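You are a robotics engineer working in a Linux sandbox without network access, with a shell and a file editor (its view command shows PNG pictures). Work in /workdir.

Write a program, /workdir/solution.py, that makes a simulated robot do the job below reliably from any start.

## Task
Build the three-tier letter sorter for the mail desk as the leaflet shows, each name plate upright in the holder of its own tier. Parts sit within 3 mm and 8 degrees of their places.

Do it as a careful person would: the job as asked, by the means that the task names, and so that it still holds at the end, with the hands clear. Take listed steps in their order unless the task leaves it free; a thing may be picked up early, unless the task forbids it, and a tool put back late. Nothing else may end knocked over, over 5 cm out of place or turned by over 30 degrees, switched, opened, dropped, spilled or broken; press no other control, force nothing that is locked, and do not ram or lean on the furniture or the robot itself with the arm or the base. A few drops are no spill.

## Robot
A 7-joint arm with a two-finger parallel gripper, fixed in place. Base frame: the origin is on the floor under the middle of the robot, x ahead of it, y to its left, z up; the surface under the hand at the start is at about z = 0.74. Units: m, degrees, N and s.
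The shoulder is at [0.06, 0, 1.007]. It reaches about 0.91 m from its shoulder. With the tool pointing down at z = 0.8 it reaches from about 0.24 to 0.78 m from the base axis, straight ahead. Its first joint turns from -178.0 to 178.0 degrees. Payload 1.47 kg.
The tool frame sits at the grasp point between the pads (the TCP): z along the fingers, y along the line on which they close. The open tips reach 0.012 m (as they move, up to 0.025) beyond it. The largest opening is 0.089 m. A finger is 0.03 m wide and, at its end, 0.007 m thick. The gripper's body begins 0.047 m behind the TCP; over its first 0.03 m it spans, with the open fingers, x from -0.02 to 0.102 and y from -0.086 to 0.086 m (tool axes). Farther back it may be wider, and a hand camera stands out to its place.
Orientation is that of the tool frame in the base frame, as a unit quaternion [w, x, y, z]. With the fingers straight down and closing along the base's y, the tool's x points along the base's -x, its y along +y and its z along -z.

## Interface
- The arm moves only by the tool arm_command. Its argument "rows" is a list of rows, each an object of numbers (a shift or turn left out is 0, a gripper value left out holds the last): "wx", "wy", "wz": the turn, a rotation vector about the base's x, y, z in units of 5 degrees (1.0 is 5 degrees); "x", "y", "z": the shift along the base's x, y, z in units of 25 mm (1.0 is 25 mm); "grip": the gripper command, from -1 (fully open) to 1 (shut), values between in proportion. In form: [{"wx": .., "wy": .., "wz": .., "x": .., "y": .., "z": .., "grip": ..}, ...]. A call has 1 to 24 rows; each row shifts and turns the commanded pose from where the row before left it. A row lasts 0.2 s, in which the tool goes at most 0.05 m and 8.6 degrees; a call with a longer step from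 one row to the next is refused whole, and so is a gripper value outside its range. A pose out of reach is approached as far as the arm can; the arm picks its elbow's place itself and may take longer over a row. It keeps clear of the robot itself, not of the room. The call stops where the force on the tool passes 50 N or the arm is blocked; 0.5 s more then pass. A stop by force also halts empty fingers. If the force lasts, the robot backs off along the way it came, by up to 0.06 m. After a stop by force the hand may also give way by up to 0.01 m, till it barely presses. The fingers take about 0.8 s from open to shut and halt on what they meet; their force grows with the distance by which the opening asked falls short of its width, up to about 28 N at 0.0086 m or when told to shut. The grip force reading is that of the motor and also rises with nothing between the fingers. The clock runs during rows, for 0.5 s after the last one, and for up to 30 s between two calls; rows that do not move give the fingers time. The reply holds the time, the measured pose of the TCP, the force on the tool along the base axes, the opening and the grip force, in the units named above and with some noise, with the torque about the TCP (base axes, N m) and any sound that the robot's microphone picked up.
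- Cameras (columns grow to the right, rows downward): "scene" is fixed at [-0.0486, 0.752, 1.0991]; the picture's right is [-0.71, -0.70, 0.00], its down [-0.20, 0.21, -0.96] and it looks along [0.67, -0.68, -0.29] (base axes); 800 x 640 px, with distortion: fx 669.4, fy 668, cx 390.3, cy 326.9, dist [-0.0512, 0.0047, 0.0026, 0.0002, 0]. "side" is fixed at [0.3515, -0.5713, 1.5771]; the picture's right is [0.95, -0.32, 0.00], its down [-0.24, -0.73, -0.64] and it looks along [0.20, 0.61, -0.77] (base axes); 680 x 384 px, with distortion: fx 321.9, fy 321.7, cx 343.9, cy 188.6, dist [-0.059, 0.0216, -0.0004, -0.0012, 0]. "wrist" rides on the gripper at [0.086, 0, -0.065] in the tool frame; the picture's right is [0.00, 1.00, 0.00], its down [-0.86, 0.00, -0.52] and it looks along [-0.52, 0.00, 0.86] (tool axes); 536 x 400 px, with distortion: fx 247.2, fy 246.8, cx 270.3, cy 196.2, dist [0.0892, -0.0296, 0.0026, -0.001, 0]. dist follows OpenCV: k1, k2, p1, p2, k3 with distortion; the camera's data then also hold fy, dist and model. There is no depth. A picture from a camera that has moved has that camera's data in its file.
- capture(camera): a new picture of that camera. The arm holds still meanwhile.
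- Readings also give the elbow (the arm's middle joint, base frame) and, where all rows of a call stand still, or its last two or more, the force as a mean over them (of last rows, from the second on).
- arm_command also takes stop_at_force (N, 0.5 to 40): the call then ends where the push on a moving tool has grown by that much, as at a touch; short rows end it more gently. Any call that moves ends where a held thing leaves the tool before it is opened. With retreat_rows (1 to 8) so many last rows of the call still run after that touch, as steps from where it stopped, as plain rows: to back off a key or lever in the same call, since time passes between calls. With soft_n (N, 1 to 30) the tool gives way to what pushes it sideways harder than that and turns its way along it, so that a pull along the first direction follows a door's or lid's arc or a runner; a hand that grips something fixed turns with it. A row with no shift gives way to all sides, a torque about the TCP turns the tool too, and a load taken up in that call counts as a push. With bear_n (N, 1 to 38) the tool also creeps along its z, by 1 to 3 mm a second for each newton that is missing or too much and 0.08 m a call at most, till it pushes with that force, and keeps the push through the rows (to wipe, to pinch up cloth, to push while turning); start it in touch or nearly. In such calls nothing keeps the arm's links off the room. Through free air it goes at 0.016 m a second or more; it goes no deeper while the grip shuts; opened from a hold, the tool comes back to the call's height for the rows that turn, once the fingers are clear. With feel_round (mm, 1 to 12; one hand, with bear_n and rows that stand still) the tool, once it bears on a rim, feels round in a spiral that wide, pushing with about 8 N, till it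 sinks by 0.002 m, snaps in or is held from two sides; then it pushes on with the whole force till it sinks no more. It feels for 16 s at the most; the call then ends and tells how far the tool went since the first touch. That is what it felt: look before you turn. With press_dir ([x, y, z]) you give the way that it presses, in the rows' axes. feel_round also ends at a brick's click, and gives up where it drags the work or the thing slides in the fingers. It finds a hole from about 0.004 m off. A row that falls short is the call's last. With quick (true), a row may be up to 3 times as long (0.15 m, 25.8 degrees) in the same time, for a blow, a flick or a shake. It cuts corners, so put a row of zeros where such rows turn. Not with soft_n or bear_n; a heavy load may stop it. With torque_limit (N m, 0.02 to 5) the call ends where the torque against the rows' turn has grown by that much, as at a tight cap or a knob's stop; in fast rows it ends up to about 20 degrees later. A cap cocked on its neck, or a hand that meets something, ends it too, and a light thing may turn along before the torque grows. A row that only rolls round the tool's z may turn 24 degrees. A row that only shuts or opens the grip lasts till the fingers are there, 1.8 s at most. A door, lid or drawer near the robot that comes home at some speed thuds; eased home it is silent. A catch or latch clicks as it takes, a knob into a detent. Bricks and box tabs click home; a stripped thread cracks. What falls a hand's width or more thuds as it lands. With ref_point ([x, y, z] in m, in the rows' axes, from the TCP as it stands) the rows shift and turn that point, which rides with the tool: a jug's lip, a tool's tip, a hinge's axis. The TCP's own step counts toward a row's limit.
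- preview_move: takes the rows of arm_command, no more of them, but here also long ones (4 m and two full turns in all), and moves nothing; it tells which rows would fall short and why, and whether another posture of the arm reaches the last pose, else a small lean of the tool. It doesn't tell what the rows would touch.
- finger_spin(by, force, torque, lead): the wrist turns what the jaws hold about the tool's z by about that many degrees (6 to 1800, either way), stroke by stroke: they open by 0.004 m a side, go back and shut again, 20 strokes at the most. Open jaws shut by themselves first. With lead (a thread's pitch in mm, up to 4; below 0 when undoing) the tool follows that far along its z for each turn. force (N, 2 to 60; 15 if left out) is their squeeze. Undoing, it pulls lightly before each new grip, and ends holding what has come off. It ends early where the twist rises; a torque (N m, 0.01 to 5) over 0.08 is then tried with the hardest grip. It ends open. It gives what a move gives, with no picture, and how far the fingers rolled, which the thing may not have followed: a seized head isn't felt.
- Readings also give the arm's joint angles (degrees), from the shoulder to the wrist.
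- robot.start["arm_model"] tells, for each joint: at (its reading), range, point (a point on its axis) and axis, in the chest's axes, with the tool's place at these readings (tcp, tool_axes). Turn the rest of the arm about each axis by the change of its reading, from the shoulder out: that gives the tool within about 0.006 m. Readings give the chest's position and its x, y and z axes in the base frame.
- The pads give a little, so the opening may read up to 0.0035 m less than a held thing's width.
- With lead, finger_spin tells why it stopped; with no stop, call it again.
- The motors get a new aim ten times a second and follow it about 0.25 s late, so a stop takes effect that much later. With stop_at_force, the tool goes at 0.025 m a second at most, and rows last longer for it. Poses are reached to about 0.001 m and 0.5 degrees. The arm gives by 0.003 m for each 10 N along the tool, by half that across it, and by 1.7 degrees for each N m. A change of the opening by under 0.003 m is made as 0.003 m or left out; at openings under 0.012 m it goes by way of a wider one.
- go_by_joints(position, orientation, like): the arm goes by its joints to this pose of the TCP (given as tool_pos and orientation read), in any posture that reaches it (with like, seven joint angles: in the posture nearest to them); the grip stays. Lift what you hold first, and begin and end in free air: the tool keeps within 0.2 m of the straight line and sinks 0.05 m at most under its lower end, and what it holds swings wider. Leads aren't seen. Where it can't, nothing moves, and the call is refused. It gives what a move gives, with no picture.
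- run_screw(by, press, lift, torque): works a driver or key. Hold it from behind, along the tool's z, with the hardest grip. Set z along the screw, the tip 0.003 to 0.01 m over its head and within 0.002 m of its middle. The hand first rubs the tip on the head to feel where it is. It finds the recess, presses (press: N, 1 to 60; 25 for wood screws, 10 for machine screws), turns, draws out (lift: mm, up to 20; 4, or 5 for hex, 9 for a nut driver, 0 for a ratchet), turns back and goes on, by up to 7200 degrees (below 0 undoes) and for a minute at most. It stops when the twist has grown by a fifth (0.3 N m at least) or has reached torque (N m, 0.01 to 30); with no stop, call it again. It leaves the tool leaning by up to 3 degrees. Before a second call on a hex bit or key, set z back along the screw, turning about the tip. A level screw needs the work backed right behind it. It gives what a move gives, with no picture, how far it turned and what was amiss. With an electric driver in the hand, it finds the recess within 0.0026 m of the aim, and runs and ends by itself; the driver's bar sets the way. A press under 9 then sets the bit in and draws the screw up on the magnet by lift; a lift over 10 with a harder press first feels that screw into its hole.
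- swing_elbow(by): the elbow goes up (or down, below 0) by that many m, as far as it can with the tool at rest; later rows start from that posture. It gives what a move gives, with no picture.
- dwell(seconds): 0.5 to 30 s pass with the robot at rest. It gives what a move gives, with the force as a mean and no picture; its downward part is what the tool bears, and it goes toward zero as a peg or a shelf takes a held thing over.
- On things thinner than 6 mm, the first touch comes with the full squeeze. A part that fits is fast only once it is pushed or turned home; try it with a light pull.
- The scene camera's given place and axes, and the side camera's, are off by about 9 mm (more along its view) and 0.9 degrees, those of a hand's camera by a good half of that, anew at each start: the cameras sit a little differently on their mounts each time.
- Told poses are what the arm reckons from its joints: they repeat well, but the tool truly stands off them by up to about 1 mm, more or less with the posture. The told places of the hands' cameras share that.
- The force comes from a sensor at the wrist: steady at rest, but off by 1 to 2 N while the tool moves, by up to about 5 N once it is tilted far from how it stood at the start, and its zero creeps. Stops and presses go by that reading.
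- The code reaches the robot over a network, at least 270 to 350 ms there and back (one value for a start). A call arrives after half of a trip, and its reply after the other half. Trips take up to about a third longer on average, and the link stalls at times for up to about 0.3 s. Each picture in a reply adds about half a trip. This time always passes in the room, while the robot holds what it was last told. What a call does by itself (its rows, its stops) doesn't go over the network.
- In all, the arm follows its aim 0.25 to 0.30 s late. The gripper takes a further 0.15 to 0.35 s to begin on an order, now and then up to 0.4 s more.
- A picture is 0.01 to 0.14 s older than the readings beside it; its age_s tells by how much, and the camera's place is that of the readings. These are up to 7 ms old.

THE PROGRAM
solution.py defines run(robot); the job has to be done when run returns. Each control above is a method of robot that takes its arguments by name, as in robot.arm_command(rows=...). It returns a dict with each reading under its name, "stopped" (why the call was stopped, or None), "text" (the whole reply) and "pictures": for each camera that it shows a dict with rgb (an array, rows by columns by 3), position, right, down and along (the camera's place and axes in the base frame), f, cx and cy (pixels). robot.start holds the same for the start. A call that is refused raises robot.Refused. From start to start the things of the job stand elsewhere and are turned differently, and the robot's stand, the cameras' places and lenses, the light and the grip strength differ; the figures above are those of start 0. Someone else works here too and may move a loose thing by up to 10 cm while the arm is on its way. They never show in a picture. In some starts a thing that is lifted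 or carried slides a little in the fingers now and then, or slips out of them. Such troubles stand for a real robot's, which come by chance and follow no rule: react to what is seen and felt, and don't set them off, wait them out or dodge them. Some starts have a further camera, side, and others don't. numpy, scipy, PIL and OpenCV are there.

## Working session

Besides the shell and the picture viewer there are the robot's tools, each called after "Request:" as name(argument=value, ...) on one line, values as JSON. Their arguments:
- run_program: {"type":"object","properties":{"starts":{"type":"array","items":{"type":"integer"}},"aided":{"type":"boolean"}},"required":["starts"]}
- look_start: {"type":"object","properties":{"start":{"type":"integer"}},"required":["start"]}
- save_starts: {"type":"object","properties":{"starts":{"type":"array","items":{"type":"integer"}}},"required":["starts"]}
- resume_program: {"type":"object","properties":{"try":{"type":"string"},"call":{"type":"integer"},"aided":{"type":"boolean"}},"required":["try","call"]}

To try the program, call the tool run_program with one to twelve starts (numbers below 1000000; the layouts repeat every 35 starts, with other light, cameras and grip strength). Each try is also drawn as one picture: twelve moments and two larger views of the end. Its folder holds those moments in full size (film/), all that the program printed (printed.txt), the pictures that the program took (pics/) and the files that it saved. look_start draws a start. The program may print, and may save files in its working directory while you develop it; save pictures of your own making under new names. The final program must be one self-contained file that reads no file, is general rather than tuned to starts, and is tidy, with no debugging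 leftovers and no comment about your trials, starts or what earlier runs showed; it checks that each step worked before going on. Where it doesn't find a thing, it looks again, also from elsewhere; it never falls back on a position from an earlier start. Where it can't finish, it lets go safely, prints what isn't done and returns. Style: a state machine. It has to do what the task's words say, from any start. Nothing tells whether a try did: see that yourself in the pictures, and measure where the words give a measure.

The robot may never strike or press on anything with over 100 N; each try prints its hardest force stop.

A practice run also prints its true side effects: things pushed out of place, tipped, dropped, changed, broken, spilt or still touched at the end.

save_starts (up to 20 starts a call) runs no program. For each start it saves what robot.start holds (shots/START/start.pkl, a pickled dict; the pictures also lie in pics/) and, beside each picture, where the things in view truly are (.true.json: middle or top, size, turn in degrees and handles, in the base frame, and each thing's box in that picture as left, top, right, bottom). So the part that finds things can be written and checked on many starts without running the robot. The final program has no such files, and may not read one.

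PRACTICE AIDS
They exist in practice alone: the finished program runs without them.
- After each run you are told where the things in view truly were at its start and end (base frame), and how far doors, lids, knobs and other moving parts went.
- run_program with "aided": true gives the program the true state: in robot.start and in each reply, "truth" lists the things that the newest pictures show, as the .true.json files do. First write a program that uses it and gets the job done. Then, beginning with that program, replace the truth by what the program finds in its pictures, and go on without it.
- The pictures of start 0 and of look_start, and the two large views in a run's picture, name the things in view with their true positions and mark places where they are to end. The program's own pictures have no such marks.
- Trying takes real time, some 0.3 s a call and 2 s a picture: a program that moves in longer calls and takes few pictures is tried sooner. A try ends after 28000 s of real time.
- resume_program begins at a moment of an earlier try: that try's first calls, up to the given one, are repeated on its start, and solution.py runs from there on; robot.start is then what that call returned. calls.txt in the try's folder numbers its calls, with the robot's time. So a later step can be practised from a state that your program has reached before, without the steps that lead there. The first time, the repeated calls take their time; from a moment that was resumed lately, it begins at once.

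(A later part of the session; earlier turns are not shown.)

```bash
cd /workdir; cat src/g_task.py
```

```text
# ---------------------------------------------------------------- the state machine

class State(Enum):
    SURVEY = auto()
    TAKE_STOCK = auto()
    CALIBRATE = auto()
    CHOOSE = auto()
    INSPECT = auto()
    GRASP = auto()
    AIM = auto()
    INSERT = auto()
    RELEASE = auto()
    VERIFY = auto()
    TICK_OFF = auto()
    PROBE = auto()
    LOST = auto()
    SEARCH = auto()
    SET_DOWN = auto()
    FINISH = auto()
    GIVE_UP = auto()
    DONE = auto()


SURVEY_Z = 1.13
LOWEST_TRAVEL_Z = 0.835
MOST_SETBACKS = 14      # within one step of the leaflet


def aloft(pose, lean=0):
    """An easy pose of the hand high over the table, near the given one, with the fingers swung outward by `lean`."""
    outward = pose[:2, 3] - SHOULDER[:2]
    x, y = SHOULDER[:2] + unit(outward) * np.clip(np.linalg.norm(outward), 0.3, 0.48)
    return hand_pose((x, y, SURVEY_Z), heading(outward), lean) @ turn(z=-wrist_turn(pose))


def within_reach(pose):
    return 0.15 < gap_across(pose[:, 3], SHOULDER) < 0.8


def backed_off(pose, distance):
    """The tool pose farther up, on the way along which open fingers slide past a part."""
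    return shift(*(distance * square_to(Z, pose[:3, 1]))) @ pose


def cheapest(options):
    return min(options, key=lambda option: option[0])[1]


class Builder:
    def __init__(self, robot):
        self.arm = Arm(robot)
        self.steps = leaflet_steps()
        self.parts = []
        self.fixtures = Room()
        self.sightings = []     # of the tiers, till the camera is calibrated
        self.part = None        # the one being worked on
        self.grip = None
        self.sought = None      # the part that was last searched for
        self.failed = []        # tool poses that did not work in this step
        self.setbacks = 0
        self.stalls = 0
        self.trouble = ""

    def run(self):
        state = State.SURVEY
        while state is not State.DONE:
            try:
                state = getattr(self, state.name.lower())()
            except Dropped:
                state = State.LOST
            except (self.arm.robot.Refused, ValueError, cv2.error) as error:
                state = State.DONE if state is State.GIVE_UP else self.fail(f"{state.name} failed ({error})")

    def fail(self, trouble):
        self.trouble = trouble
        return State.GIVE_UP

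    def setback(self, trouble, remedy):
        self.setbacks += 1
        if self.setbacks > MOST_SETBACKS:
            return self.fail(trouble)
        print(f"Setback: {trouble}.")
        return remedy

    def look_for(self, part, trouble):
        self.sought = part
        return self.setback(trouble, State.SEARCH)

    # ------------------------------------------------------------ what is known

    @property
    def step(self):
        return next((step for step in self.steps if not step.done), None)

    @property
    def tier(self):
        return self.named(self.step.tier)

    @property
    def seat(self):
        return self.tier.pose @ self.step.seat

    def named(self, name):
        return next(part for part in self.parts if part.name == name)

    def spare(self, name):
        return [part for part in self.parts if part.name == name and not part.placed]

    def lacking(self, name):
        return sum(step.name == name and not step.done for step in self.steps) - len(self.spare(name))

    def room(self, without=None):
        hidden = (without, self.part if self.arm.held else None)
        return self.fixtures.plus(*(part.hull for part in self.parts if part not in hidden))

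    def screens(self, without=None):
        return [(part.shape, part.pose) for part in self.parts if part is not without and part.kind is TIERS]

    def is_seated(self, part):
        too_high = part.hull[:, 2].max() - apply(self.seat, part.shape.hull)[:, 2].max()
        aside = gap_across(part.pose[:, 3], self.seat[:, 3])
        return aside < 3 * MM and lean_of(part.pose) < 6 and -6 * MM < too_high < 2.5 * MM

    def strain(self, room, pose, opening):
        repeats = sum(gap(pose, other) < 6 * MM and angle_of(way_between(pose, other)) < 12 for other in self.failed)
        return room.strain(pose, opening) + 150 * repeats

    def seatings(self, grip):
        """The tool's pose for each way round that the part may go into its seat."""
        poses = [self.seat @ symmetry @ grip.hold for symmetry in self.part.kind.symmetries]
        return [pose for pose in poses if pose[2, 2] < -0.5]

    def nearest_seating(self):
        return cheapest((np.linalg.norm(way_between(self.arm.pose, pose)), pose) for pose in self.seatings(self.grip))

    def grip_cost(self, room, pose, grip):
        onward = min(self.strain(room, goal, grip.opening) for goal in self.seatings(grip)) if grip.ready else 0
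        return grip.cost + self.strain(room, pose @ grip.hold, grip.opening) + onward

    def possible_grips(self):
        part, kind = self.part, self.part.kind
        if is_upright(part.pose) or kind is TIERS:
            return upright_grips(kind)
        for tier in self.parts:
            if tier.kind is TIERS and kind.righting:
                flat = laid_flat(kind, part.pose, tier.pose[2, 3] + FLOOR_Z)
                inside = (abs(apply(inv(tier.pose), flat[:3, 3])[:2]) < (0.115, 0.08)).all()
                low = part.hull[:, 2].max() < flat[2, 3] + kind.width / 2 + 5 * MM
                if inside and low and gap(flat, part.pose) < 3 * MM:
                    part.pose = flat
                    return righting_grips(kind) + pinches(part)
        return pinches(part)

    # ------------------------------------------------------------ moving and looking

    def travel(self, goal, opening=None):
        """Straight moves wind the joints up; when that is in the way, they are unwound high over the table."""
        if not self.arm.wound_up and self.fly(goal, opening) and not self.arm.flipped:
            return True
        if self.arm.flipped:
            self.fly(aloft(self.arm.pose, lean=55))
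            self.arm.unflip()
        self.fly(aloft(self.arm.pose))
        self.arm.straighten(aloft(goal))
        return self.fly(goal, opening)

    def fly(self, goal, opening=None):
        """Takes the hand, and what it holds, to a pose over everything on the way."""
        start, pace = self.arm.pose, FAST
        hull = hand_shape(round(max(self.arm.opening, opening or 0), 3)).hull
        if self.arm.held:
            hull = np.vstack([hull, apply(inv(self.grip.hold), self.part.shape.hull)])
            pace = STEADY if self.part.kind is TIERS else FAST
        turned = max(abs(wrist_turn(goal) - wrist_turn(start)), angle_of(way_between(start, goal)))
        count = int(max(gap_across(start[:, 3], goal[:, 3]) / (0.8 * pace), turned / min(7, 250 * pace)) + 0.7)
        legs, last = [], start[2, 3]
        if count:
            room, needed = self.room(), []
            path = [blend(start, goal, share) for share in np.linspace(0, 1, count + 1)]
            for pose in path:
                points = apply(pose, hull)
                lift = max(room.intrusion(points, 28 * MM).max() + 20 * MM, LOWEST_TRAVEL_Z - points[:, 2].min(), 0)
                needed.append(pose[2, 3] + lift)
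            heights = np.minimum(np.maximum.accumulate(needed), np.maximum.accumulate(needed[::-1])[::-1])
            legs = [(shift(z=height - pose[2, 3]) @ pose, pace) for pose, height in zip(path, heights)]
            last = heights[-1]
        above = shift(z=np.clip(last - goal[2, 3], 0, 0.04)) @ goal
        return self.arm.move(*legs, (above, pace), (goal, STEADY), (goal, STEADY), opening=opening)

    def view_of(self, point, distance, yaw, pitch):
        """A picture with `point` in its middle, from as nearly that distance and pitch as is safe."""
        room, options = self.room(), []
        for farther, more in itertools.product(np.arange(0, 0.25, 0.04), (0, 15, 30, 45, -15)):
            eye = hand_pose((0, 0, 0), yaw, pitch + more) @ self.arm.camera.mount
            pose = hand_pose(point - eye[:3, 3] - (distance + farther) * eye[:3, 2], yaw, pitch + more)
            options.append((room.strain(shift(z=-0.02) @ pose, FULL_OPENING) + 100 * farther + abs(more) / 3, pose))
        self.travel(cheapest(options), None if self.arm.held else FULL_OPENING)
        return self.look()

    def look(self):
        view = self.arm.look()
        if self.arm.held:
            view.fingers = view.fingers.joined(self.part.shape, inv(self.grip.hold))
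        return view

    def refit(self, part, view, screens=()):
        """Measures a standing part anew, near where it was.  False if the picture shows that it is not there."""
        twists = grid(span(0.006, 0.001), span(0.006, 0.001), rz=(0,) if part.kind is RISERS else span(2, 1))
        errors = spread(2, 2, 0.7, 0.2, 0.2, 2) if lean_of(part.pose) < 3 else spread(2, 2, 2, 1, 1, 1)
        result = locate([view], part.shape, plumb(part.pose), errors, twists, [*self.screens(part), *screens])
        if result.count > 30 and result.support > part.kind.convincing:
            part.pose = result.pose
        return result.count <= 30 or result.support > part.kind.convincing

    def sight_tier(self, part, view):
        """Adds a picture of a tier to those that measure the camera's mounting.  True if it is there."""
        result = locate([view], TRAY, part.pose, FLAT, grid(span(0.008, 0.002), span(0.008, 0.002), span(0.006, 0.003)))
        if result.support > 0.5:
            self.sightings.append((part.name, view, inv(view.pose) @ result.pose))
            self.adjust_camera()
        return result.support > TIERS.convincing

    def adjust_camera(self):
        tiers = [part for part in self.parts if part.kind is TIERS]
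        rough = {tier.name: level(tier.pose) for tier in tiers}
        for tier in tiers:
            rough[tier.name][2, 3] = TABLE_Z if tier.placed else BOARD_Z
        poses = calibrate(self.arm.camera, self.sightings, rough)
        for tier in tiers:
            tier.pose = tier.home = poses[tier.name]

    def stored_parts(self, views, centre):
        """(support, part) for all that looks like a lacking part of the kit."""
        place, finds = (views, centre, 0.27, self.screens()), []
        for name in sorted({step.name for step in self.steps if self.lacking(step.name)}):
            kind = KINDS[name.split()[-1]]
            fits = (find_risers(*place) if kind is RISERS else find_hoops(*place) if kind is HOOPS
                    else find_plates(*place, name.split()[0]))
            finds += [(result.support, Part(name, result.pose, kind.stored, result.pose)) for result in fits]
        return finds

    def add_likeliest(self, finds):
        """Lists as many parts as are lacking, the clearest first, and returns the least support among them."""
        least = 1.0
        for support, part in sorted(finds, key=lambda find: -find[0]):
            if self.lacking(part.name) and within_reach(part.pose) and not self.room().engulfs(part.hull, 2 * MM):
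                self.parts.append(part)
                least = support
        return least

    # ------------------------------------------------------------ getting to know the scene

    def survey(self):
        """Finds the three tiers from high above."""
        self.arm.rise((SURVEY_Z - self.arm.height, FAST))
        stations, found = [(0.5, 0.3), (0.52, 0.06), (0.5, -0.18), (0.38, -0.2), (0.38, 0.35), (0.6, 0.1)], []
        for number, (x, y) in enumerate(stations):
            self.travel(hand_pose((x, y, SURVEY_Z), bearing((x, y)) / 2, 18))
            view = self.look()
            found += [(f"{colour} tier", view, result) for colour, result in find_trays(view, (x, y), 0.25).items()]
            best = {}
            for name, _, result in sorted(found, key=lambda entry: -entry[2].support):
                if all(gap(result.pose, pose) > 0.16 for pose in best.values()):
                    best.setdefault(name, result.pose)
            if number >= 2 and len(best) == 3:
                self.parts = [Part(name, pose, TRAY, pose, placed=name == "black tier") for name, pose in best.items()]
                self.sightings = [(name, view, inv(view.pose) @ result.pose) for name, view, result in found
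                                  if gap(result.pose @ shift(x=0.1), best[name] @ shift(x=0.1)) < 0.025]
                self.adjust_camera()
                self.fixtures = Room().plus_leaflet(max(tier.pose[0, 3] for tier in self.parts) + 0.145,
                                                    best["black tier"][1, 3])
                return State.TAKE_STOCK
        return self.fail("not all three tiers were found")

    def take_stock(self):
        """Finds the small parts on the boards beside the base tier, from more sides while any is lacking."""
        base, known, finds = self.named("black tier"), self.parts, []
        for swings in ((-60, 60), (-15, 105), (-105, 15)):
            self.parts = list(known)
            for tier in (self.named("white tier"), self.named("blue tier")):
                side = np.sign(tier.home[1, 3] - base.home[1, 3])
                centre = tier.home[:3, 3] + (-0.03, 0.05 * side, 0.02)
                views = [self.view_of(centre, 0.3, bearing(centre) + swing * side, 12) for swing in swings]
                if self.sightings and not any([self.sight_tier(tier, view) for view in views]):
                    return self.setback(f"the {tier.name} is not where it was", State.SURVEY)
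                finds += self.stored_parts(views, centre)
            if self.add_likeliest(finds) > 0.64 and not any(self.lacking(step.name) for step in self.steps):
                break
        if not self.spare(self.step.name):
            return self.fail(f"no {self.step.name} was found")
        return State.CALIBRATE if self.sightings else State.CHOOSE

    def calibrate(self):
        """Close pictures from opposite sides tell where the camera sits on the hand."""
        base = self.named("black tier")
        for yaw in (90, -90):
            if not self.sight_tier(base, self.view_of(base.pose[:3, 3] + 0.02 * Z, 0.19, yaw, 0)):
                return self.setback("the black tier is not where it was", State.SURVEY)
        self.sightings = []
        return State.CHOOSE

    # ------------------------------------------------------------ one step of the leaflet

    def choose(self):
        """Picks the part for the next step; those round the next tier go first, to clear the way to it."""
        if self.step is None:
            return State.FINISH
        if not self.spare(self.step.name):
            return self.setback(f"no {self.step.name} is known", State.TAKE_STOCK)
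        next_tier = self.named("blue tier" if self.step.tier == "black tier" else "white tier")
        self.part = cheapest((gap_across(part.pose[:, 3], SHOULDER) + (gap(part.pose, next_tier.pose) > 0.3), part)
                             for part in self.spare(self.step.name))
        return State.INSPECT

    def inspect(self):
        """Plans a grip that also suits the seat, and measures the part from right above it."""
        part, room = self.part, self.room(without=self.part)
        part.pose, grips = plumb(part.pose), self.possible_grips()
        if not grips:
            return self.look_for(part, f"the {part.name} offers no grip")
        self.grip = cheapest((self.grip_cost(room, part.pose, grip), grip) for grip in grips)
        before, just_found, self.sought = part.pose, self.sought is part, None
        if not self.travel(backed_off(part.pose @ self.grip.hold, 0.05), self.grip.opening):
            self.failed.append(part.pose @ self.grip.hold)
            return self.setback(f"the hand did not get over the {part.name}", State.INSPECT)
        if self.grip.ready and not self.grip.grounded and not self.refit(part, self.look()) and not just_found:
            return self.look_for(part, f"the {part.name} is not where it was")
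        if gap(part.pose, before) > 6 * MM:
            return self.setback(f"the {part.name} stands a little aside", State.INSPECT)
        return State.GRASP

    def reach_round(self):
        """Brings the open fingers round the part; the floor under a fallen one is found by touch."""
        arm, part, grip = self.arm, self.part, self.grip
        goal = part.pose @ grip.hold
        if not grip.grounded:
            return arm.move((backed_off(goal, 0.04), STEADY), (goal, 5 * MM), touch=8)
        if not arm.move((backed_off(goal, 0.012), 5 * MM), (backed_off(goal, -0.008), CREEP / 2), touch=4):
            raised = apply(arm.pose, fingertips(arm.opening))[:, 2].min() - part.hull[:, 2].min()
            if raised > 2 * MM + 0.15 * part.kind.width:
                return False
            part.pose = shift(z=raised) @ part.pose
        return arm.move((part.pose @ grip.hold, CREEP), (part.pose @ grip.hold, CREEP))

    def grasp(self):
        arm, part, grip = self.arm, self.part, self.grip
        part.pose = plumb(part.pose)
        reached = self.reach_round()
        if reached:
            arm.align(part.pose @ grip.hold, 0.03, 1 * MM)
        if not (reached and arm.shut(grip.width)):
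            self.failed.append(part.pose @ grip.hold)
            self.let_go()
            return self.look_for(part, f"the fingers did not get hold of the {part.name}")
        left_by_the_pads = (1, 0, 1, 0, 1, 0)
        grip.hold = grip.hold @ twist(untwist(inv(part.pose @ grip.hold) @ arm.pose) * left_by_the_pads)
        if part.shape is not part.kind.shape:
            self.fixtures = self.fixtures.plus(part.hull[part.hull[:, 2] < BOARD_Z + 18.5 * MM])
        part.shape, self.stalls = part.kind.shape, 0
        arm.rise((4 * MM, SLOW), (25 * MM, 2 * SLOW))
        return State.AIM if grip.ready else State.SET_DOWN

    def measure_hold(self, view):
        """Finds out how the part sits in the fingers, in which it may have sagged or slid down."""
        part, kind, grip = self.part, self.part.kind, self.grip
        sags = grid(y=span(0.001, 0.0005), ry=span(3, 0.5) if kind is TIERS else (0,),
                    rx=span(6, 0.5) if kind in (TIERS, HOOPS) else (0,))
        downward = np.r_[-view.tool[2, :3], 0, 0, 0]
        slides = np.outer(np.arange(-3, 15) * MM if kind in (TIERS, RISERS) else (0,), downward)
        result = locate([view], part.shape, view.tool @ inv(grip.hold), kind.play * (2 if grip.grounded else 1),
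                        (sags + slides[:, None]).reshape(-1, 6), frame=grip.hold)
        grip.hold, part.pose = inv(result.pose) @ view.tool, result.pose

    def aim(self):
        """Brings the part over its seat, and measures both it and the seat in one picture."""
        part, kind, tier, room = self.part, self.part.kind, self.tier, self.room()
        goal = cheapest((self.strain(room, pose, self.grip.opening), pose) for pose in self.seatings(self.grip))
        inward = square_to((tier.pose - goal)[:3, 3], Z)
        clear_of_seat = (0.08 if kind is TIERS else 0 if self.grip.grounded else 0.03) * inward
        if not self.travel(shift(*(clear_of_seat + (kind.depth + 0.022) * Z)) @ goal):
            self.failed.append(goal)
            return self.stall(f"the {part.name} did not get over its seat")
        view = self.arm.look()
        self.measure_hold(view)
        if not self.refit(tier, view, [(part.shape, part.pose)]):
            return self.look_for(tier, f"the {tier.name} is not where it was")
        return State.INSERT

    def stall(self, trouble):
        self.stalls += 1
        return self.setback(trouble, State.AIM if self.stalls < 4 else State.SET_DOWN)

    def insert(self):
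        """Wobbles the part over the chamfer of its seat and pushes it down till it stops.

        A part that has slid in the fingers stops too high; it is home if it stops there twice.
        """
        arm, kind, push, goal = self.arm, self.part.kind, self.step.push, self.nearest_seating()
        entry = shift(z=kind.depth + 2 * MM) @ goal
        arm.move((shift(z=0.013) @ entry, 2 * SLOW))
        if not arm.move((entry, kind.pace), (entry, kind.pace), touch=0.7 * push):
            return State.PROBE
        bottom, unloaded, stop = goal[2, 3], arm.force, 0.0
        guided = bottom + kind.depth - kind.chamfer
        for radius in (0.8 * MM, 0.8 * MM, 1.2 * MM, 1.6 * MM):
            if not stop:
                arm.align(entry, kind.lever, 0.7 * MM)
            arm.wobble(min(max(arm.height - guided + 2 * MM, 3 * MM), arm.height - bottom), radius, touch=push)
            if arm.height < guided - MM:
                spare_force = 0.7 * push - max(0, (arm.force - unloaded)[2])
                if spare_force > 1:
                    arm.rise((bottom - 0.01 - arm.height, kind.pace), touch=spare_force)
                if arm.height < bottom - 3 * MM:
                    break
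                if arm.height < bottom + 2 * MM or abs(arm.height - stop) < 0.5 * MM:
                    return State.RELEASE
                stop = arm.height
            load = arm.force - unloaded
            entry = shift(*(0.7 * MM * unit(load * (1, 1, 0)) * (np.linalg.norm(load[:2]) > 0.8))) @ entry
            entry[2, 3] = arm.height + (2.5 + 0.3 * max(0, load[2])) * MM
            arm.move((shift(z=entry[2, 3] - arm.height) @ arm.pose if stop else entry, SLOW))
        return State.PROBE

    def let_go(self):
        self.arm.open(self.grip.opening)
        self.arm.move((backed_off(self.arm.pose, 0.05), STEADY), (backed_off(self.arm.pose, 0.05), STEADY))

    def release(self):
        self.part.pose = self.arm.pose @ inv(self.grip.hold)
        self.let_go()
        return State.VERIFY

    def verify(self):
        part = self.part
        result = fit_in_seat([self.look()], part.kind, self.seat, self.screens(part))
        part.pose = result.pose
        if result.support < part.kind.convincing or not self.is_seated(part):
            return self.look_for(part, f"the {part.name} is not seen to be in its seat")
        return State.TICK_OFF

    def tick_off(self):
        part, step, tier = self.part, self.step, self.tier
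        if part.kind is TIERS:
            part.pose = self.seat
        else:
            tier.shape = tier.shape.joined(part.shape, step.seat)
            self.parts.remove(part)
        part.placed = step.done = True
        self.failed, self.setbacks = [], 0
        return State.CHOOSE

    # ------------------------------------------------------------ putting things right

    def probe(self):
        """Touches the part down beside its seat, which tells how far it has slid in the fingers."""
        arm, grip, kind = self.arm, self.grip, self.part.kind
        beside = shift(*(7 * MM * self.tier.pose[:3, 0] + kind.depth * Z)) @ self.nearest_seating()
        arm.rise((beside[2, 3] + 0.018 - arm.height, SLOW))
        arm.move((shift(z=0.018) @ beside, SLOW))
        if not arm.move((shift(z=-0.01) @ beside, kind.pace), touch=0.7 * self.step.push):
            grip.hold = inv(shift(z=beside[2, 3] - arm.height) @ arm.pose @ inv(grip.hold)) @ arm.pose
        arm.rise((0.02, 2 * SLOW))
        return self.stall(f"the {self.part.name} did not go in as expected")

    def lost(self):
        part = self.part
        part.pose = self.arm.pose @ inv(self.grip.hold)
        self.let_go()
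        return self.look_for(part, f"the {part.name} has slipped out of the fingers")

    def search(self):
        """Looks from three sides for a part that has fallen or been moved, in ever wider rings."""
        part, kind = self.sought, self.sought.kind
        stack = [other for other in self.parts if part.placed and other.placed]
        others = [other for other in self.parts if other not in (part, self.part, *stack)]
        distance = 0.33 if kind is TIERS else 0.26
        rings = [(0, 0), (0, 0)] + [(radius, angle) for radius in (0.12, 0.24) for angle in range(0, 360, 60)]
        for number, (radius, angle) in enumerate(rings):
            centre = apply(shift(*part.pose[:3, 3]) @ turn(z=angle), radius * X)
            centre[2] = min(centre[2], centre[2] + self.room(without=part).intrusion(centre[None], 0.04)[0])
            swings, pitch = ((-110, 0, 110), 12) if number != 1 else ((-70, 20, 70), -5)
            views = [self.view_of(centre, distance, bearing(centre) + swing, pitch) for swing in swings]
            if not stack and gap(self.tier.pose, shift(*centre)) < 0.16:
                self.follow_stack(views)
            room = self.fixtures.plus_boards(views).plus(*(other.hull for other in others))
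            seats = [seat for seat in (part.home, self.seat) if not stack and gap_across(seat[:, 3], centre) < 0.07]
            pose = find_loose(views, part, centre, 0.07, room, others, seats)
            if pose is not None and within_reach(pose):
                self.fixtures = self.fixtures.plus_boards(views)
                return self.take_up_again(part, pose, stack)
        if kind is TIERS:
            return self.fail(f"the {part.name} was not found again")
        self.parts.remove(part)
        return self.setback(f"the {part.name} was not found again", State.CHOOSE)

    def follow_stack(self, views):
        """What falls or is fumbled for in a tier may nudge the stack."""
        tier, twists = self.tier, grid(span(0.012, 0.0015), span(0.012, 0.0015), rz=span(3, 1.5))
        result = locate(views, tier.shape, tier.pose, spread(3, 3, 0.3, 0.05, 0.05, 2), twists, self.screens(tier))
        if result.support > 0.6:
            self.move_stack(result.pose)

    def move_stack(self, pose):
        """Notes where the stack's top tier now stands."""
        motion = plumb(pose) @ inv(self.tier.pose)
        for part in self.parts:
            if part.placed:
                part.pose = motion @ part.pose

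    def take_up_again(self, part, pose, stack):
        if stack:
            self.move_stack(pose)
            return State.AIM if self.arm.held else State.CHOOSE
        at_home = gap(pose, part.home) < 4 * MM and is_upright(pose)
        part.pose, part.shape = pose, part.kind.stored if at_home else part.kind.shape
        return State.TICK_OFF if self.is_seated(part) else State.INSPECT

    def put_down(self):
        """Leaves the held part where it lies safely and can be taken afresh."""
        arm, part, grip, room = self.arm, self.part, self.grip, self.room()
        if part.kind is TIERS:
            options = [(0, part.home @ grip.hold)]
        elif part.kind is HOOPS:
            options = [(self.strain(room, pose, grip.opening)
                        + 3000 * max(0, room.intrusion(apply(pose @ inv(grip.hold), HOOP.hull), 4 * MM).max()), pose)
                       for pose in hanging_places(grip.hold, self.tier)]
        else:
            floor = self.tier.pose[2, 3] + FLOOR_Z
            options = [(self.strain(room, pose, grip.opening)
                        + min(self.grip_cost(room, laid_flat(part.kind, pose @ inv(grip.hold), floor), righting)
                              for righting in righting_grips(part.kind)), pose)
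                       for pose in floor_places(part, grip.hold, self.tier)]
        goal = cheapest(options)
        if not self.travel(shift(z=0.03) @ goal):
            self.failed.append(goal)
            return False
        arm.move((shift(z=0.012) @ goal, 5 * MM), (shift(z=-0.015) @ goal, 2 * CREEP), touch=5)
        part.pose = arm.pose @ inv(grip.hold)
        arm.rise((0.5 * MM, CREEP))
        self.let_go()
        return True

    def set_down(self):
        if not self.put_down():
            return self.setback(f"the {self.part.name} did not get to a resting place", State.SET_DOWN)
        self.arm.wait(6 if self.part.kind is HOOPS else 1)
        return self.look_for(self.part, f"the {self.part.name} has to be taken afresh")

    # ------------------------------------------------------------ the end

    def finish(self):
        """Lifts the hand clear and takes a last look at the top tier with its plate and hoops."""
        top = self.named("white tier")
        stands = self.refit(top, self.view_of(top.pose[:3, 3] + 0.03 * Z, 0.3, bearing(top.pose[:3, 3]), 25))
        self.fly(aloft(self.arm.pose))
        print("The letter sorter is built." if stands else "All steps are done, but the sorter has been moved.")
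        return State.DONE

    def give_up(self):
        print(f"Stopped: {self.trouble}. Not done: {'; '.join(str(step) for step in self.steps if not step.done)}.")
        with contextlib.suppress(Dropped):
            if self.arm.held and not self.put_down():
                self.arm.rise((TABLE_Z - self.arm.height, SLOW), touch=5)
                self.let_go()
        self.fly(aloft(self.arm.pose))
        return State.DONE


def run(robot):
    Builder(robot).run()
```

```bash
cd /workdir; cat src/f_kit.py
```

```text
# ---------------------------------------------------------------- the kit and the leaflet

@dataclass(eq=False)
class Kind:
    """How parts of one kind look and how they are handled."""
    shape: Shape
    stored: Shape       # together with what it stands in on the board
    fallen: Shape
    sketch: np.ndarray
    face: np.ndarray    # points that show its colour
    width: float        # between the pads
    opening: float      # of the fingers before the grasp
    depth: float        # how far it goes into its seat
    chamfer: float      # how far it goes in before it is guided
    lever: float        # from the grip to the farthest pin or hole
    pace: float         # where it may meet its seat
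    grips: list         # where the pads take it when it is upright, x toward the camera
    pitches: tuple      # leans of the hand that still give a sound grip
    pinches: list       # (middle, closing axis, width) in millimetres, for when it has fallen over
    righting: list      # (place along its z axis, width) in millimetres, to stand it up from lying flat
    symmetries: list
    rests: np.ndarray   # which of its directions point up when it rests on level ground
    tumble: tuple       # after a fall: its usual turn about x, and the scatter of its turns about x, y and z
    play: np.ndarray    # how loosely its place in the fingers is known, in the tool's frame
    convincing: float   # the least support of a fit that shows it to be there


HALF_TURNS = [turn(z=yaw) for yaw in (0, 180)]
ALL_ROUND = [turn(z=yaw) for yaw in range(0, 360, 30)]

PLATES = Kind(
    PLATE, STANDING_PLATE, PLATE, PLATE.sketch(60), face=grid(x=span(0.024, 0.012), z=(-0.003, 0.012))[:, :3],
    width=3 * MM, opening=20 * MM, depth=9 * MM, chamfer=2 * MM, lever=0.03, pace=0.6 * MM,
    grips=[shift(z=13 * MM) @ yaw for yaw in HALF_TURNS], pitches=(0, 10, -10),
    pinches=([((0, 0, z), X, 60) for z in (0, 9, -9)] + [((x, 0, 0), Z, 30) for x in (0, 20, -20)]
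             + [((x, 0, z), Y, 3) for x in (0, 22, -22) for z in (8, -8)]),
    righting=[(9, 60)], symmetries=HALF_TURNS, rests=np.array([Y, -Y]), tumble=(90, 45, 35, 180),
    play=spread(0.2, 0.4, 0.2, 0.1, 0.2, 0.05), convincing=0.5)
RISERS = Kind(
    RISER, STORED_RISER, lying_riser_shape(), riser_sketch(), face=grid(z=span(0.028, 0.014))[:, :3],
    width=15 * MM, opening=35 * MM, depth=16 * MM, chamfer=4 * MM, lever=0.04, pace=1.5 * MM,
    grips=[shift(z=6 * MM) @ yaw for yaw in ALL_ROUND], pitches=(0, 10, 20, 30),
    pinches=[((0, 0, z), X, 15) for z in (0, 10, -10)] + [((0, 0, 0), Z, 72)],
    righting=[(6, 15)], symmetries=[yaw @ turn(x=flip) for yaw in ALL_ROUND for flip in (0, 180)],
    rests=np.array([Z, -Z] + [turn(z=yaw)[0, :3] for yaw in range(0, 360, 2)]),
    tumble=(90, 30, 0, 180), play=spread(0.5, 0.6, 0.5, 0.2, 0.5, 0.01), convincing=0.45)
HOOPS = Kind(
    HOOP, STORED_HOOP, HOOP.gleaming(), HOOP.gleaming().sketch(60), face=grid(x=span(0.06, 0.03), z=(0.059,))[:, :3],
    width=8 * MM, opening=30 * MM, depth=16 * MM, chamfer=4 * MM, lever=0.09, pace=1.5 * MM,
    grips=[shift(z=57 * MM) @ yaw for yaw in HALF_TURNS], pitches=(0, 10, -10),
    pinches=[((x, 0, 59), None, 8) for x in (0, 15, -15, 30, -30)],
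    righting=[], symmetries=HALF_TURNS, rests=np.array([turn(x=tilt)[2, :3] for tilt in (95, -95)]),
    tumble=(75, 40, 8, 25), play=spread(0.5, 0.6, 0.5, 2, 0.5, 0.3), convincing=0.45)
TIERS = Kind(
    TRAY, TRAY, TRAY, tray_sketch(), face=grid(x=span(0.1, 0.05), y=span(0.07, 0.035), z=(FLOOR_Z,))[:, :3],
    width=3 * MM, opening=26 * MM, depth=16 * MM, chamfer=4 * MM, lever=0.12, pace=1.5 * MM,
    grips=[shift(y=y * MM, z=21 * MM) @ yaw for y in (84.5, -84.5) for yaw in HALF_TURNS], pitches=(0, 10, -10),
    pinches=[], righting=[], symmetries=[np.eye(4)], rests=np.array([Z]), tumble=(0, 14, 10, 12),
    play=spread(1, 0.6, 1, 3, 2, 0.5), convincing=0.4)
KINDS = {"plate": PLATES, "riser": RISERS, "hoop": HOOPS, "tier": TIERS}


@dataclass(eq=False)
class Part:
    name: str
    pose: np.ndarray
    shape: Shape        # as it looks where it is; a tier's includes the small parts put into it
    home: np.ndarray    # where the kit had it
    placed: bool = False

    @property
    def kind(self):
        return KINDS[self.name.split()[-1]]

    @property
    def colour(self):
        return self.name.split()[0] if " " in self.name else "steel"

    @property
    def hull(self):
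        return apply(self.pose, self.shape.hull)


@dataclass(eq=False)
class Step:
    name: str           # of the part to put in
    tier: str           # that takes it
    seat: np.ndarray    # in that tier's frame
    push: float = 10    # the hardest that the part is pushed, in newtons
    done: bool = False

    def __str__(self):
        return f"{self.name} onto the {self.tier}"


def leaflet_steps():
    """A plate's holder overhangs the risers, so a firm push on it would tip an upper tier."""
    steps = []
    for tier, plate, above in (("black", "red", "blue"), ("blue", "yellow", "white"), ("white", "green", None)):
        tier = f"{tier} tier"
        steps.append(Step(f"{plate} plate", tier, shift(-125.2 * MM, 0, 19 * MM) @ turn(z=90), 4 if steps else 7))
        if above:
            steps += [Step("riser", tier, shift(x * MM, y * MM, 60 * MM)) for x, y in BOSSES]
            steps.append(Step(f"{above} tier", tier, shift(z=80 * MM)))
        else:
            steps += [Step("hoop", tier, shift(0, y * MM, 24 * MM)) for y in (94, -94)]
    return steps


# ---------------------------------------------------------------- grips

PAD_CENTRE = 14 * MM    # beyond the TCP
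SKIM = 0.4 * MM         # between the fingertips and the floor on which a fallen part lies
PLAY = 12 * MM          # by which the fingers open wider than a fallen part


@dataclass
class Grip:
    hold: np.ndarray        # the tool's pose in the part's frame
    width: float
    opening: float
    cost: float
    ready: bool = True      # the part can go into its seat in this grip
    grounded: bool = False  # the fingertips reach down to the floor


def upright_grips(kind):
    return [Grip(place @ hand_pose((0, 0, 0), 0, pitch) @ shift(z=-PAD_CENTRE), kind.width, kind.opening,
                 cost=abs(pitch) / 4) for place, pitch in itertools.product(kind.grips, kind.pitches)]


def laid_flat(kind, pose, floor):
    return frame_at((*pose[:2, 3], floor + kind.width / 2), Z, pose[:3, 2])


def righting_grips(kind):
    """Slanting grips on a part that is laid flat; a quarter turn of the hand then stands it upright."""
    grips, flips = [], [symmetry for symmetry in kind.symmetries if symmetry[1, 1] > 0.99]
    for flip, (z, width), pitch in itertools.product(flips, np.multiply(kind.righting, MM), (-30, -38)):
        lower_corner = flip @ hand_pose((0, SKIM - kind.width / 2, z), 90, pitch)
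        grips.append(Grip(lower_corner @ shift(15 * MM, 0, -tip_reach(width)), width, width + PLAY, 0, grounded=True))
    return grips


def pinches(part):
    """Ways to get hold of a part that lies anyhow, good only for carrying it to a better place."""
    grips, floor = [], part.hull[:, 2].min() + SKIM
    for middle, axis, width in part.kind.pinches:
        across = unit(np.cross(part.pose[:3, 0], Z)) if axis is None else part.pose[:3, :3] @ axis
        if abs(across[2]) > 0.7:
            continue
        across[2] *= abs(across[2]) > 0.3
        centre, width = apply(part.pose, np.multiply(middle, MM)), width * MM
        off_centre = np.linalg.norm(np.subtract(middle, part.kind.pinches[0][0]))
        for sign, (pitch, aside) in itertools.product((1, -1), ((0, 0), (0, 10), (0, -10), (25, 14), (-25, -14))):
            pose = frame_at(centre, sign * across, -Z) @ turn(y=pitch) @ shift(aside * MM, 0, 8 * MM - tip_reach(width))
            short = max(0, floor - apply(pose, fingertips(width))[:, 2].min())
            cost = 100 + abs(aside) + abs(pitch) + off_centre / 2 + width / (4 * MM) + 30 * abs(across[2])
            grips.append(Grip(inv(part.pose) @ shift(z=short) @ pose, width, width + PLAY, cost,
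                              ready=False, grounded=short > 0))
    return grips


def floor_places(part, hold, tier):
    """Tool poses that lay a held plate or riser on a tier's floor, as flat as a modest lean of the hand allows."""
    axes = (hand_pose((0, 0, 0), 0) @ inv(hold))[:3, :3].T
    upper_side = square_to(Z, axes[2]) if part.kind is RISERS else axes[1] * np.copysign(1, axes[1, 2])
    lean = min(np.arccos(np.clip(upper_side[2], -1, 1)), np.radians(35))
    hand = twist(np.r_[0, 0, 0, lean * unit(np.cross(upper_side, Z))]) @ hand_pose((0, 0, 0), 0)
    for yaw in ALL_ROUND:
        pose = yaw @ hand @ inv(hold)
        place = tier.pose[:3, 3] - 0.03 * square_to(pose[:3, 2], Z) - pose[:3, 3]
        place[2] = tier.pose[2, 3] + FLOOR_Z - apply(pose, part.shape.hull)[:, 2].min()
        yield shift(*place) @ pose @ hold


def hanging_places(hold, tier):
    """Tool poses that lay a hoop's bar across a rear corner of a tier, where its legs can swing down outside."""
    bar = frame_at((0, 0, 0.059), np.cross(-hold[:3, 2], X), square_to(-hold[:3, 2], X))
    for side, half_turn in itertools.product((1, -1), HALF_TURNS):
        chord = tier.pose @ shift(0.0765, 0.0425 * side, 0.044) @ turn(z=-45 * side)
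        pose = chord @ half_turn @ inv(bar)
        if side * chord[:3, 1] @ pose[:3, 2] < 0.2:
            yield pose @ hold


# ---------------------------------------------------------------- the room

class Room:
    """A map of the heights of all that stands on the table."""
    CELL, CORNER, SIZE = 2 * MM, np.array([0.0, -0.75]), (500, 825)

    def __init__(self, heights=None):
        self.heights = np.full(self.SIZE, TABLE_Z, np.float32) if heights is None else heights
        self._widened = {0: self.heights}

    def _cells(self, points):
        cells = np.clip((points[..., :2] - self.CORNER) // self.CELL, 0, np.array(self.SIZE) - 1).astype(int)
        return cells[..., 0], cells[..., 1]

    def _widen(self, margin):
        """The map with all things grown by a margin; one below zero takes thin things away instead."""
        if margin not in self._widened:
            disc = cv2.getStructuringElement(cv2.MORPH_ELLIPSE, (2 * round(abs(margin) / self.CELL) + 1,) * 2)
            self._widened[margin] = (cv2.dilate(self.heights, disc) if margin > 0
                                     else cv2.erode(self._widen(4 * MM), disc))
        return self._widened[margin]

    def plus(self, *clouds):
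        heights = self.heights.copy()
        for points in clouds:
            np.maximum.at(heights, self._cells(points), points[:, 2].astype(np.float32))
        return Room(heights)

    def plus_leaflet(self, back, middle):
        """The leaflet leans back from the line x = `back`, behind the kit."""
        x, y = (np.indices(self.SIZE) + 0.5) * self.CELL + self.CORNER[:, None, None]
        slope = TABLE_Z + np.clip(2.2 * (x - back), 0, 0.25) * (abs(y - middle) < 0.28)
        return Room(np.maximum(self.heights, slope.astype(np.float32)))

    def plus_boards(self, views):
        """The boards are where all the views show wood."""
        layers = [view.from_above(BOARD_Z, self.CORNER + self.CELL / 2, self.SIZE, self.CELL) for view in views]
        votes = sum((tint(image, "wood") > 0.5) * valid for image, valid in layers)
        return Room(np.maximum(self.heights, np.float32(BOARD_Z) * (votes.T > len(views) - 0.5)))

    def intrusion(self, points, margin):
        """How far each point lies under the top of anything within `margin` of it."""
        return self._widen(margin)[self._cells(points)] - points[..., 2]

    def ground(self, points):
        """Heights under the points of what is broad enough to lie on."""
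        return self._widen(-10 * MM)[self._cells(points)]

    def engulfs(self, points, margin=0):
        """Whether a thing made of these points would stick in something else."""
        return (self.intrusion(points, margin) > 5 * MM).mean() > 0.2

    def strain(self, pose, opening):
        """How ill a tool pose suits the arm and the room; at some hundreds it cannot be used."""
        points = apply(pose, hand_shape(round(opening, 3)).hull)
        crowding = sum(weight * np.maximum(self.intrusion(points, margin), 0).sum()
                       for margin, weight in ((8 * MM, 300), (20 * MM, 10), (40 * MM, 1)))
        crowding += 3000 * np.maximum(self.intrusion(apply(pose, fingertips(opening)), 2 * MM) - 2 * MM, 0).sum()
        reach = min(reach_margin(pose), reach_margin(shift(z=0.06) @ pose))
        winding = abs(wrist_turn(pose))
        stretching = max(0, pose[:2, 2] @ unit(pose[:2, 3] - SHOULDER[:2]) - 0.5)
        return (crowding + (max(0, 0.03 - reach) / 0.003) ** 2 + 60 * stretching
                + winding / 90 + (max(0, winding - 135) / 3) ** 2)


# ---------------------------------------------------------------- finding a part that may lie anyhow

def agreement(views, edge_maps, part, poses, room):
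    """How well edges and colours agree with a part at each of many poses; rough, and blind to what hides what."""
    points, tangents, offsets, weights = np.hsplit(part.kind.sketch.astype(np.float32), (3, 6, 7))
    face, scores = part.kind.face.astype(np.float32), []
    for chunk in np.array_split(poses.astype(np.float32), len(poses) // 4000 + 1):
        total = 0
        for view, edges in zip(views, edge_maps):
            to_camera = inv(view.pose).astype(np.float32) @ chunk
            axes, origin = to_camera[:, :3, :3].transpose(0, 2, 1), to_camera[:, None, :3, 3]
            local, along = points @ axes + origin, tangents @ axes
            normals = unit(along[..., 1::-1] * local[..., 2:] - local[..., 1::-1] * along[..., 2:])
            normals[..., 0] *= -1
            local[..., :2] += normals * offsets
            total += np.clip((sample(edges, view.pixels(local)) * doubled(normals) * weights).sum(2), -0.7, 0.7).mean(1)
            colours = sample(view.image, view.pixels(face @ axes + origin))
            total += {PLATES: 1, TIERS: 0.4}.get(part.kind, 0.1) * tint(colours, part.colour).mean(1)
        scores.append(total / len(views) - misplacement(part.kind, chunk, room))
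    return np.concatenate(scores)


def scattered_poses(part, centre, scatter, room, random):
    """Poses in which a part may have come to rest; a fifth of them stand as it last did."""
    count, kind = 10000, part.kind
    askew = np.where(random.random(count) < 0.6, random.uniform(0.3, 1.5, count), 0)
    angles = random.normal(0, kind.tumble[1:], (count, 3)) * np.c_[askew, askew, np.ones(count)]
    angles += (kind.tumble[0], 0, yaw_of(part.pose))
    angles[:, 2] += 180 * random.integers(0, min(2, len(kind.symmetries)), count)
    poses = np.tile(part.pose, (count, 1, 1))
    poses[:, :2, 3] = centre[:2] + random.normal(0, scatter, (count, 2)) * random.uniform(0.3, 1, (count, 1))
    fallen, pushed = poses[count // 5:], poses[:count // 5]
    swivels = Rotation.from_rotvec(random.normal(0, 0.17, (len(pushed), 1)) * Z)
    pushed[:, :3, :3] = swivels.as_matrix() @ part.pose[:3, :3]
    fallen[:, :3, :3] = Rotation.from_euler("xyz", angles[count // 5:], True).as_matrix()
    fallen[:, :2, 3] -= fallen[:, :2, :3] @ kind.shape.hull.mean(0)
    points = few_points(kind, fallen)
    fallen[:, 2, 3] += (room.ground(points) - points[..., 2]).max(1) + random.exponential(3 * MM, len(fallen))
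    return poses


def few_points(kind, poses):
    """Points spread over a part, for each of many poses."""
    points = kind.shape.hull[np.linspace(0, len(kind.shape.hull) - 1, 40).astype(int)].astype(np.float32)
    return points @ poses[..., :3, :3].swapaxes(-1, -2) + poses[..., None, :3, 3]


def misplacement(kind, poses, room):
    """A penalty for poses in which a part would stick in the ground or hover over it."""
    points = few_points(kind, poses)
    sunk, hovering = (room.ground(points) - points[..., 2]).max(-1), -room.intrusion(points, 8 * MM).max(-1)
    return 20 * np.maximum(np.maximum(sunk - 2 * MM, hovering - 10 * MM), 0)


def likely_poses(views, part, centre, scatter, room, known):
    """Tries many poses at random and improves the best of them in ever finer steps."""
    random, kind = np.random.default_rng(0), part.kind
    strange = [view.strange_edges(known) for view in views]
    poses = np.concatenate([scattered_poses(part, centre, scatter, room, random) for _ in range(20)])
    coarse = 2 if kind is TIERS else 1
    scores = agreement(views, [widen(edges, 3 * coarse) for edges in strange], part, poses, room)
    middle, variances = shift(*kind.shape.hull.mean(0)), kind.shape.hull.var(0)
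    levers = 1.5 * np.sqrt(variances.sum() - variances + 1e-4)
    for keep, tries, step, blur in ((2000, 20, 4 * coarse, 3 * coarse), (1500, 20, 3 * coarse, 2 * coarse),
                                    (800, 30, 3, 2), (250, 40, 2, 2), (80, 60, 1.3, 1.2), (60, 60, 0.8, 1.2)):
        twists = random.normal(0, step * MM, (keep * tries, 6)) / np.r_[1, 1, 1, levers]
        twists[::tries] = 0
        poses = np.repeat(poses[np.argsort(-scores)[:keep]], tries, 0) @ middle @ twist(twists) @ inv(middle)
        scores = agreement(views, [widen(edges, blur) for edges in strange], part, poses, room)
        best = np.arange(keep) * tries + scores.reshape(keep, tries).argmax(1)
        poses, scores = poses[best], scores[best]
    return distinct([Fit(*pair, 1) for pair in zip(poses, scores)], 0, 0.22, 6 * MM)[:8]


def at_rest(kind, pose, floor):
    """The nearest pose in which a part lies or stands by itself on a level floor."""
    up = pose[:3, :3] @ kind.rests[(kind.rests @ pose[2, :3]).argmax()]
    middle = shift(*apply(pose, kind.shape.hull.mean(0)))
    pose = middle @ twist(np.r_[0, 0, 0, np.arccos(min(up[2], 1)) * unit(np.cross(up, Z))]) @ inv(middle) @ pose
    return shift(z=floor - apply(pose, kind.shape.hull)[:, 2].min()) @ pose


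def fit_loose(views, kind, rough, room, screens):
    """Refines a rough pose.  Resting flat is likelier than leaning, and is preferred where it fits about as well."""
    floor, options = np.median(room.ground(few_points(kind, rough))), []
    nudges = grid(span(0.008, 0.001), span(0.008, 0.001))
    for shape in dict.fromkeys((kind.shape, kind.fallen)):
        result = fit(views, shape, rough, spread(3, 3, 3, 5, 5, 5), screens)
        options.append((result.support - 0.06, result))
        for guess in (at_rest(kind, result.pose, height) for height in {floor, max(floor, BOARD_Z)}):
            result = locate(views, shape, guess, spread(3, 3, 0.3, 0.1, 0.1, 4), nudges, screens,
                            frame=inv(guess) @ shift(*guess[:3, 3]))
            options.append((result.support, result))
    return max(options, key=lambda option: option[0] - misplacement(kind, option[1].pose, room))[1]


def has_colour(views, part, pose):
    if part.kind is TIERS:
        return any(tray_colour(view, pose) == part.colour for view in views)
    return tint_at(views, part.colour, apply(pose, part.kind.face)[None]).mean() > 0.35


def lettering_is_up(views, pose, screens):
    """The lettering runs nearer to a plate's top edge than to its bottom edge."""
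    face = grid(x=span(0.02, 0.001), z=span(0.011, 0.001))[:, :3]
    moment = 0
    for view in views:
        points = apply(pose, face)
        strokes = abs(np.diff(view.colours(points).mean(1).reshape(41, -1), axis=0))
        shown = view.shows(points, screens).reshape(41, -1)
        facing = abs(unit(view.pose[:3, 3] - pose[:3, 3]) @ pose[:3, 1])
        moment += facing * ((strokes * (shown[1:] & shown[:-1])) @ span(0.011, 0.001)).sum()
    return moment > 0


def right_way_up(views, kind, pose, seats, screens):
    """Picks among the poses that give a part the same outline."""
    if kind is RISERS:
        axis = pose[:3, 2] * np.copysign(1, pose[2, 2])
        return frame_at(pose[:3, 3], square_to(Z + 0.01 * X, axis), axis)
    if kind is PLATES:
        slotted = lean_of(pose) < 25 and any(gap(pose, seat) < 0.01 for seat in seats)
        return pose if (is_upright(pose) if slotted else lettering_is_up(views, pose, screens)) else pose @ turn(y=180)
    return pose


def fit_in_seat(views, kind, seat, screens):
    return locate(views, kind.shape, seat, spread(1, 1, 3, 2, 2, 1), grid(z=np.arange(17) * MM), screens)


def find_loose(views, part, centre, scatter, room, others, seats):
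    """The pose of a part near `centre` or in one of the `seats`, or None."""
    kind, known = part.kind, [(other.shape, other.pose) for other in others]
    screens = [(other.shape, other.pose) for other in others if other.kind is TIERS]
    fits = [fit_in_seat(views, kind, seat, screens) for seat in seats]
    if kind is RISERS:
        floors = np.unique(room.ground(centre + grid(span(0.04, 0.04), span(0.04, 0.04))[:, :3]).round(3))
        for floor in {BOARD_Z, *floors}:
            fits += [result for place in find_posts(views, RISER, floor + 36 * MM, centre, 0.06, screens, 2)
                     if (result := fit(views, RISER, place, UPRIGHT, screens)).support > 0.6]
    fits = distinct(fits, 130, 0.55, 0)
    for rough in likely_poses(views, part, centre, scatter, room, known):
        result = fit_loose(views, kind, rough.pose, room, screens)
        if min(rough.support, 0.4) + result.support > 0.9:
            fits.append(result)
    fits = [result for result in distinct(fits, 100, 0.5, 0) if has_colour(views, part, result.pose)
            and (any(gap(result.pose, seat) < 0.017 for seat in seats)
                 or not room.engulfs(apply(result.pose, kind.shape.hull), 2 * MM))]
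    return right_way_up(views, kind, fits[0].pose, seats, screens) if fits else None
```

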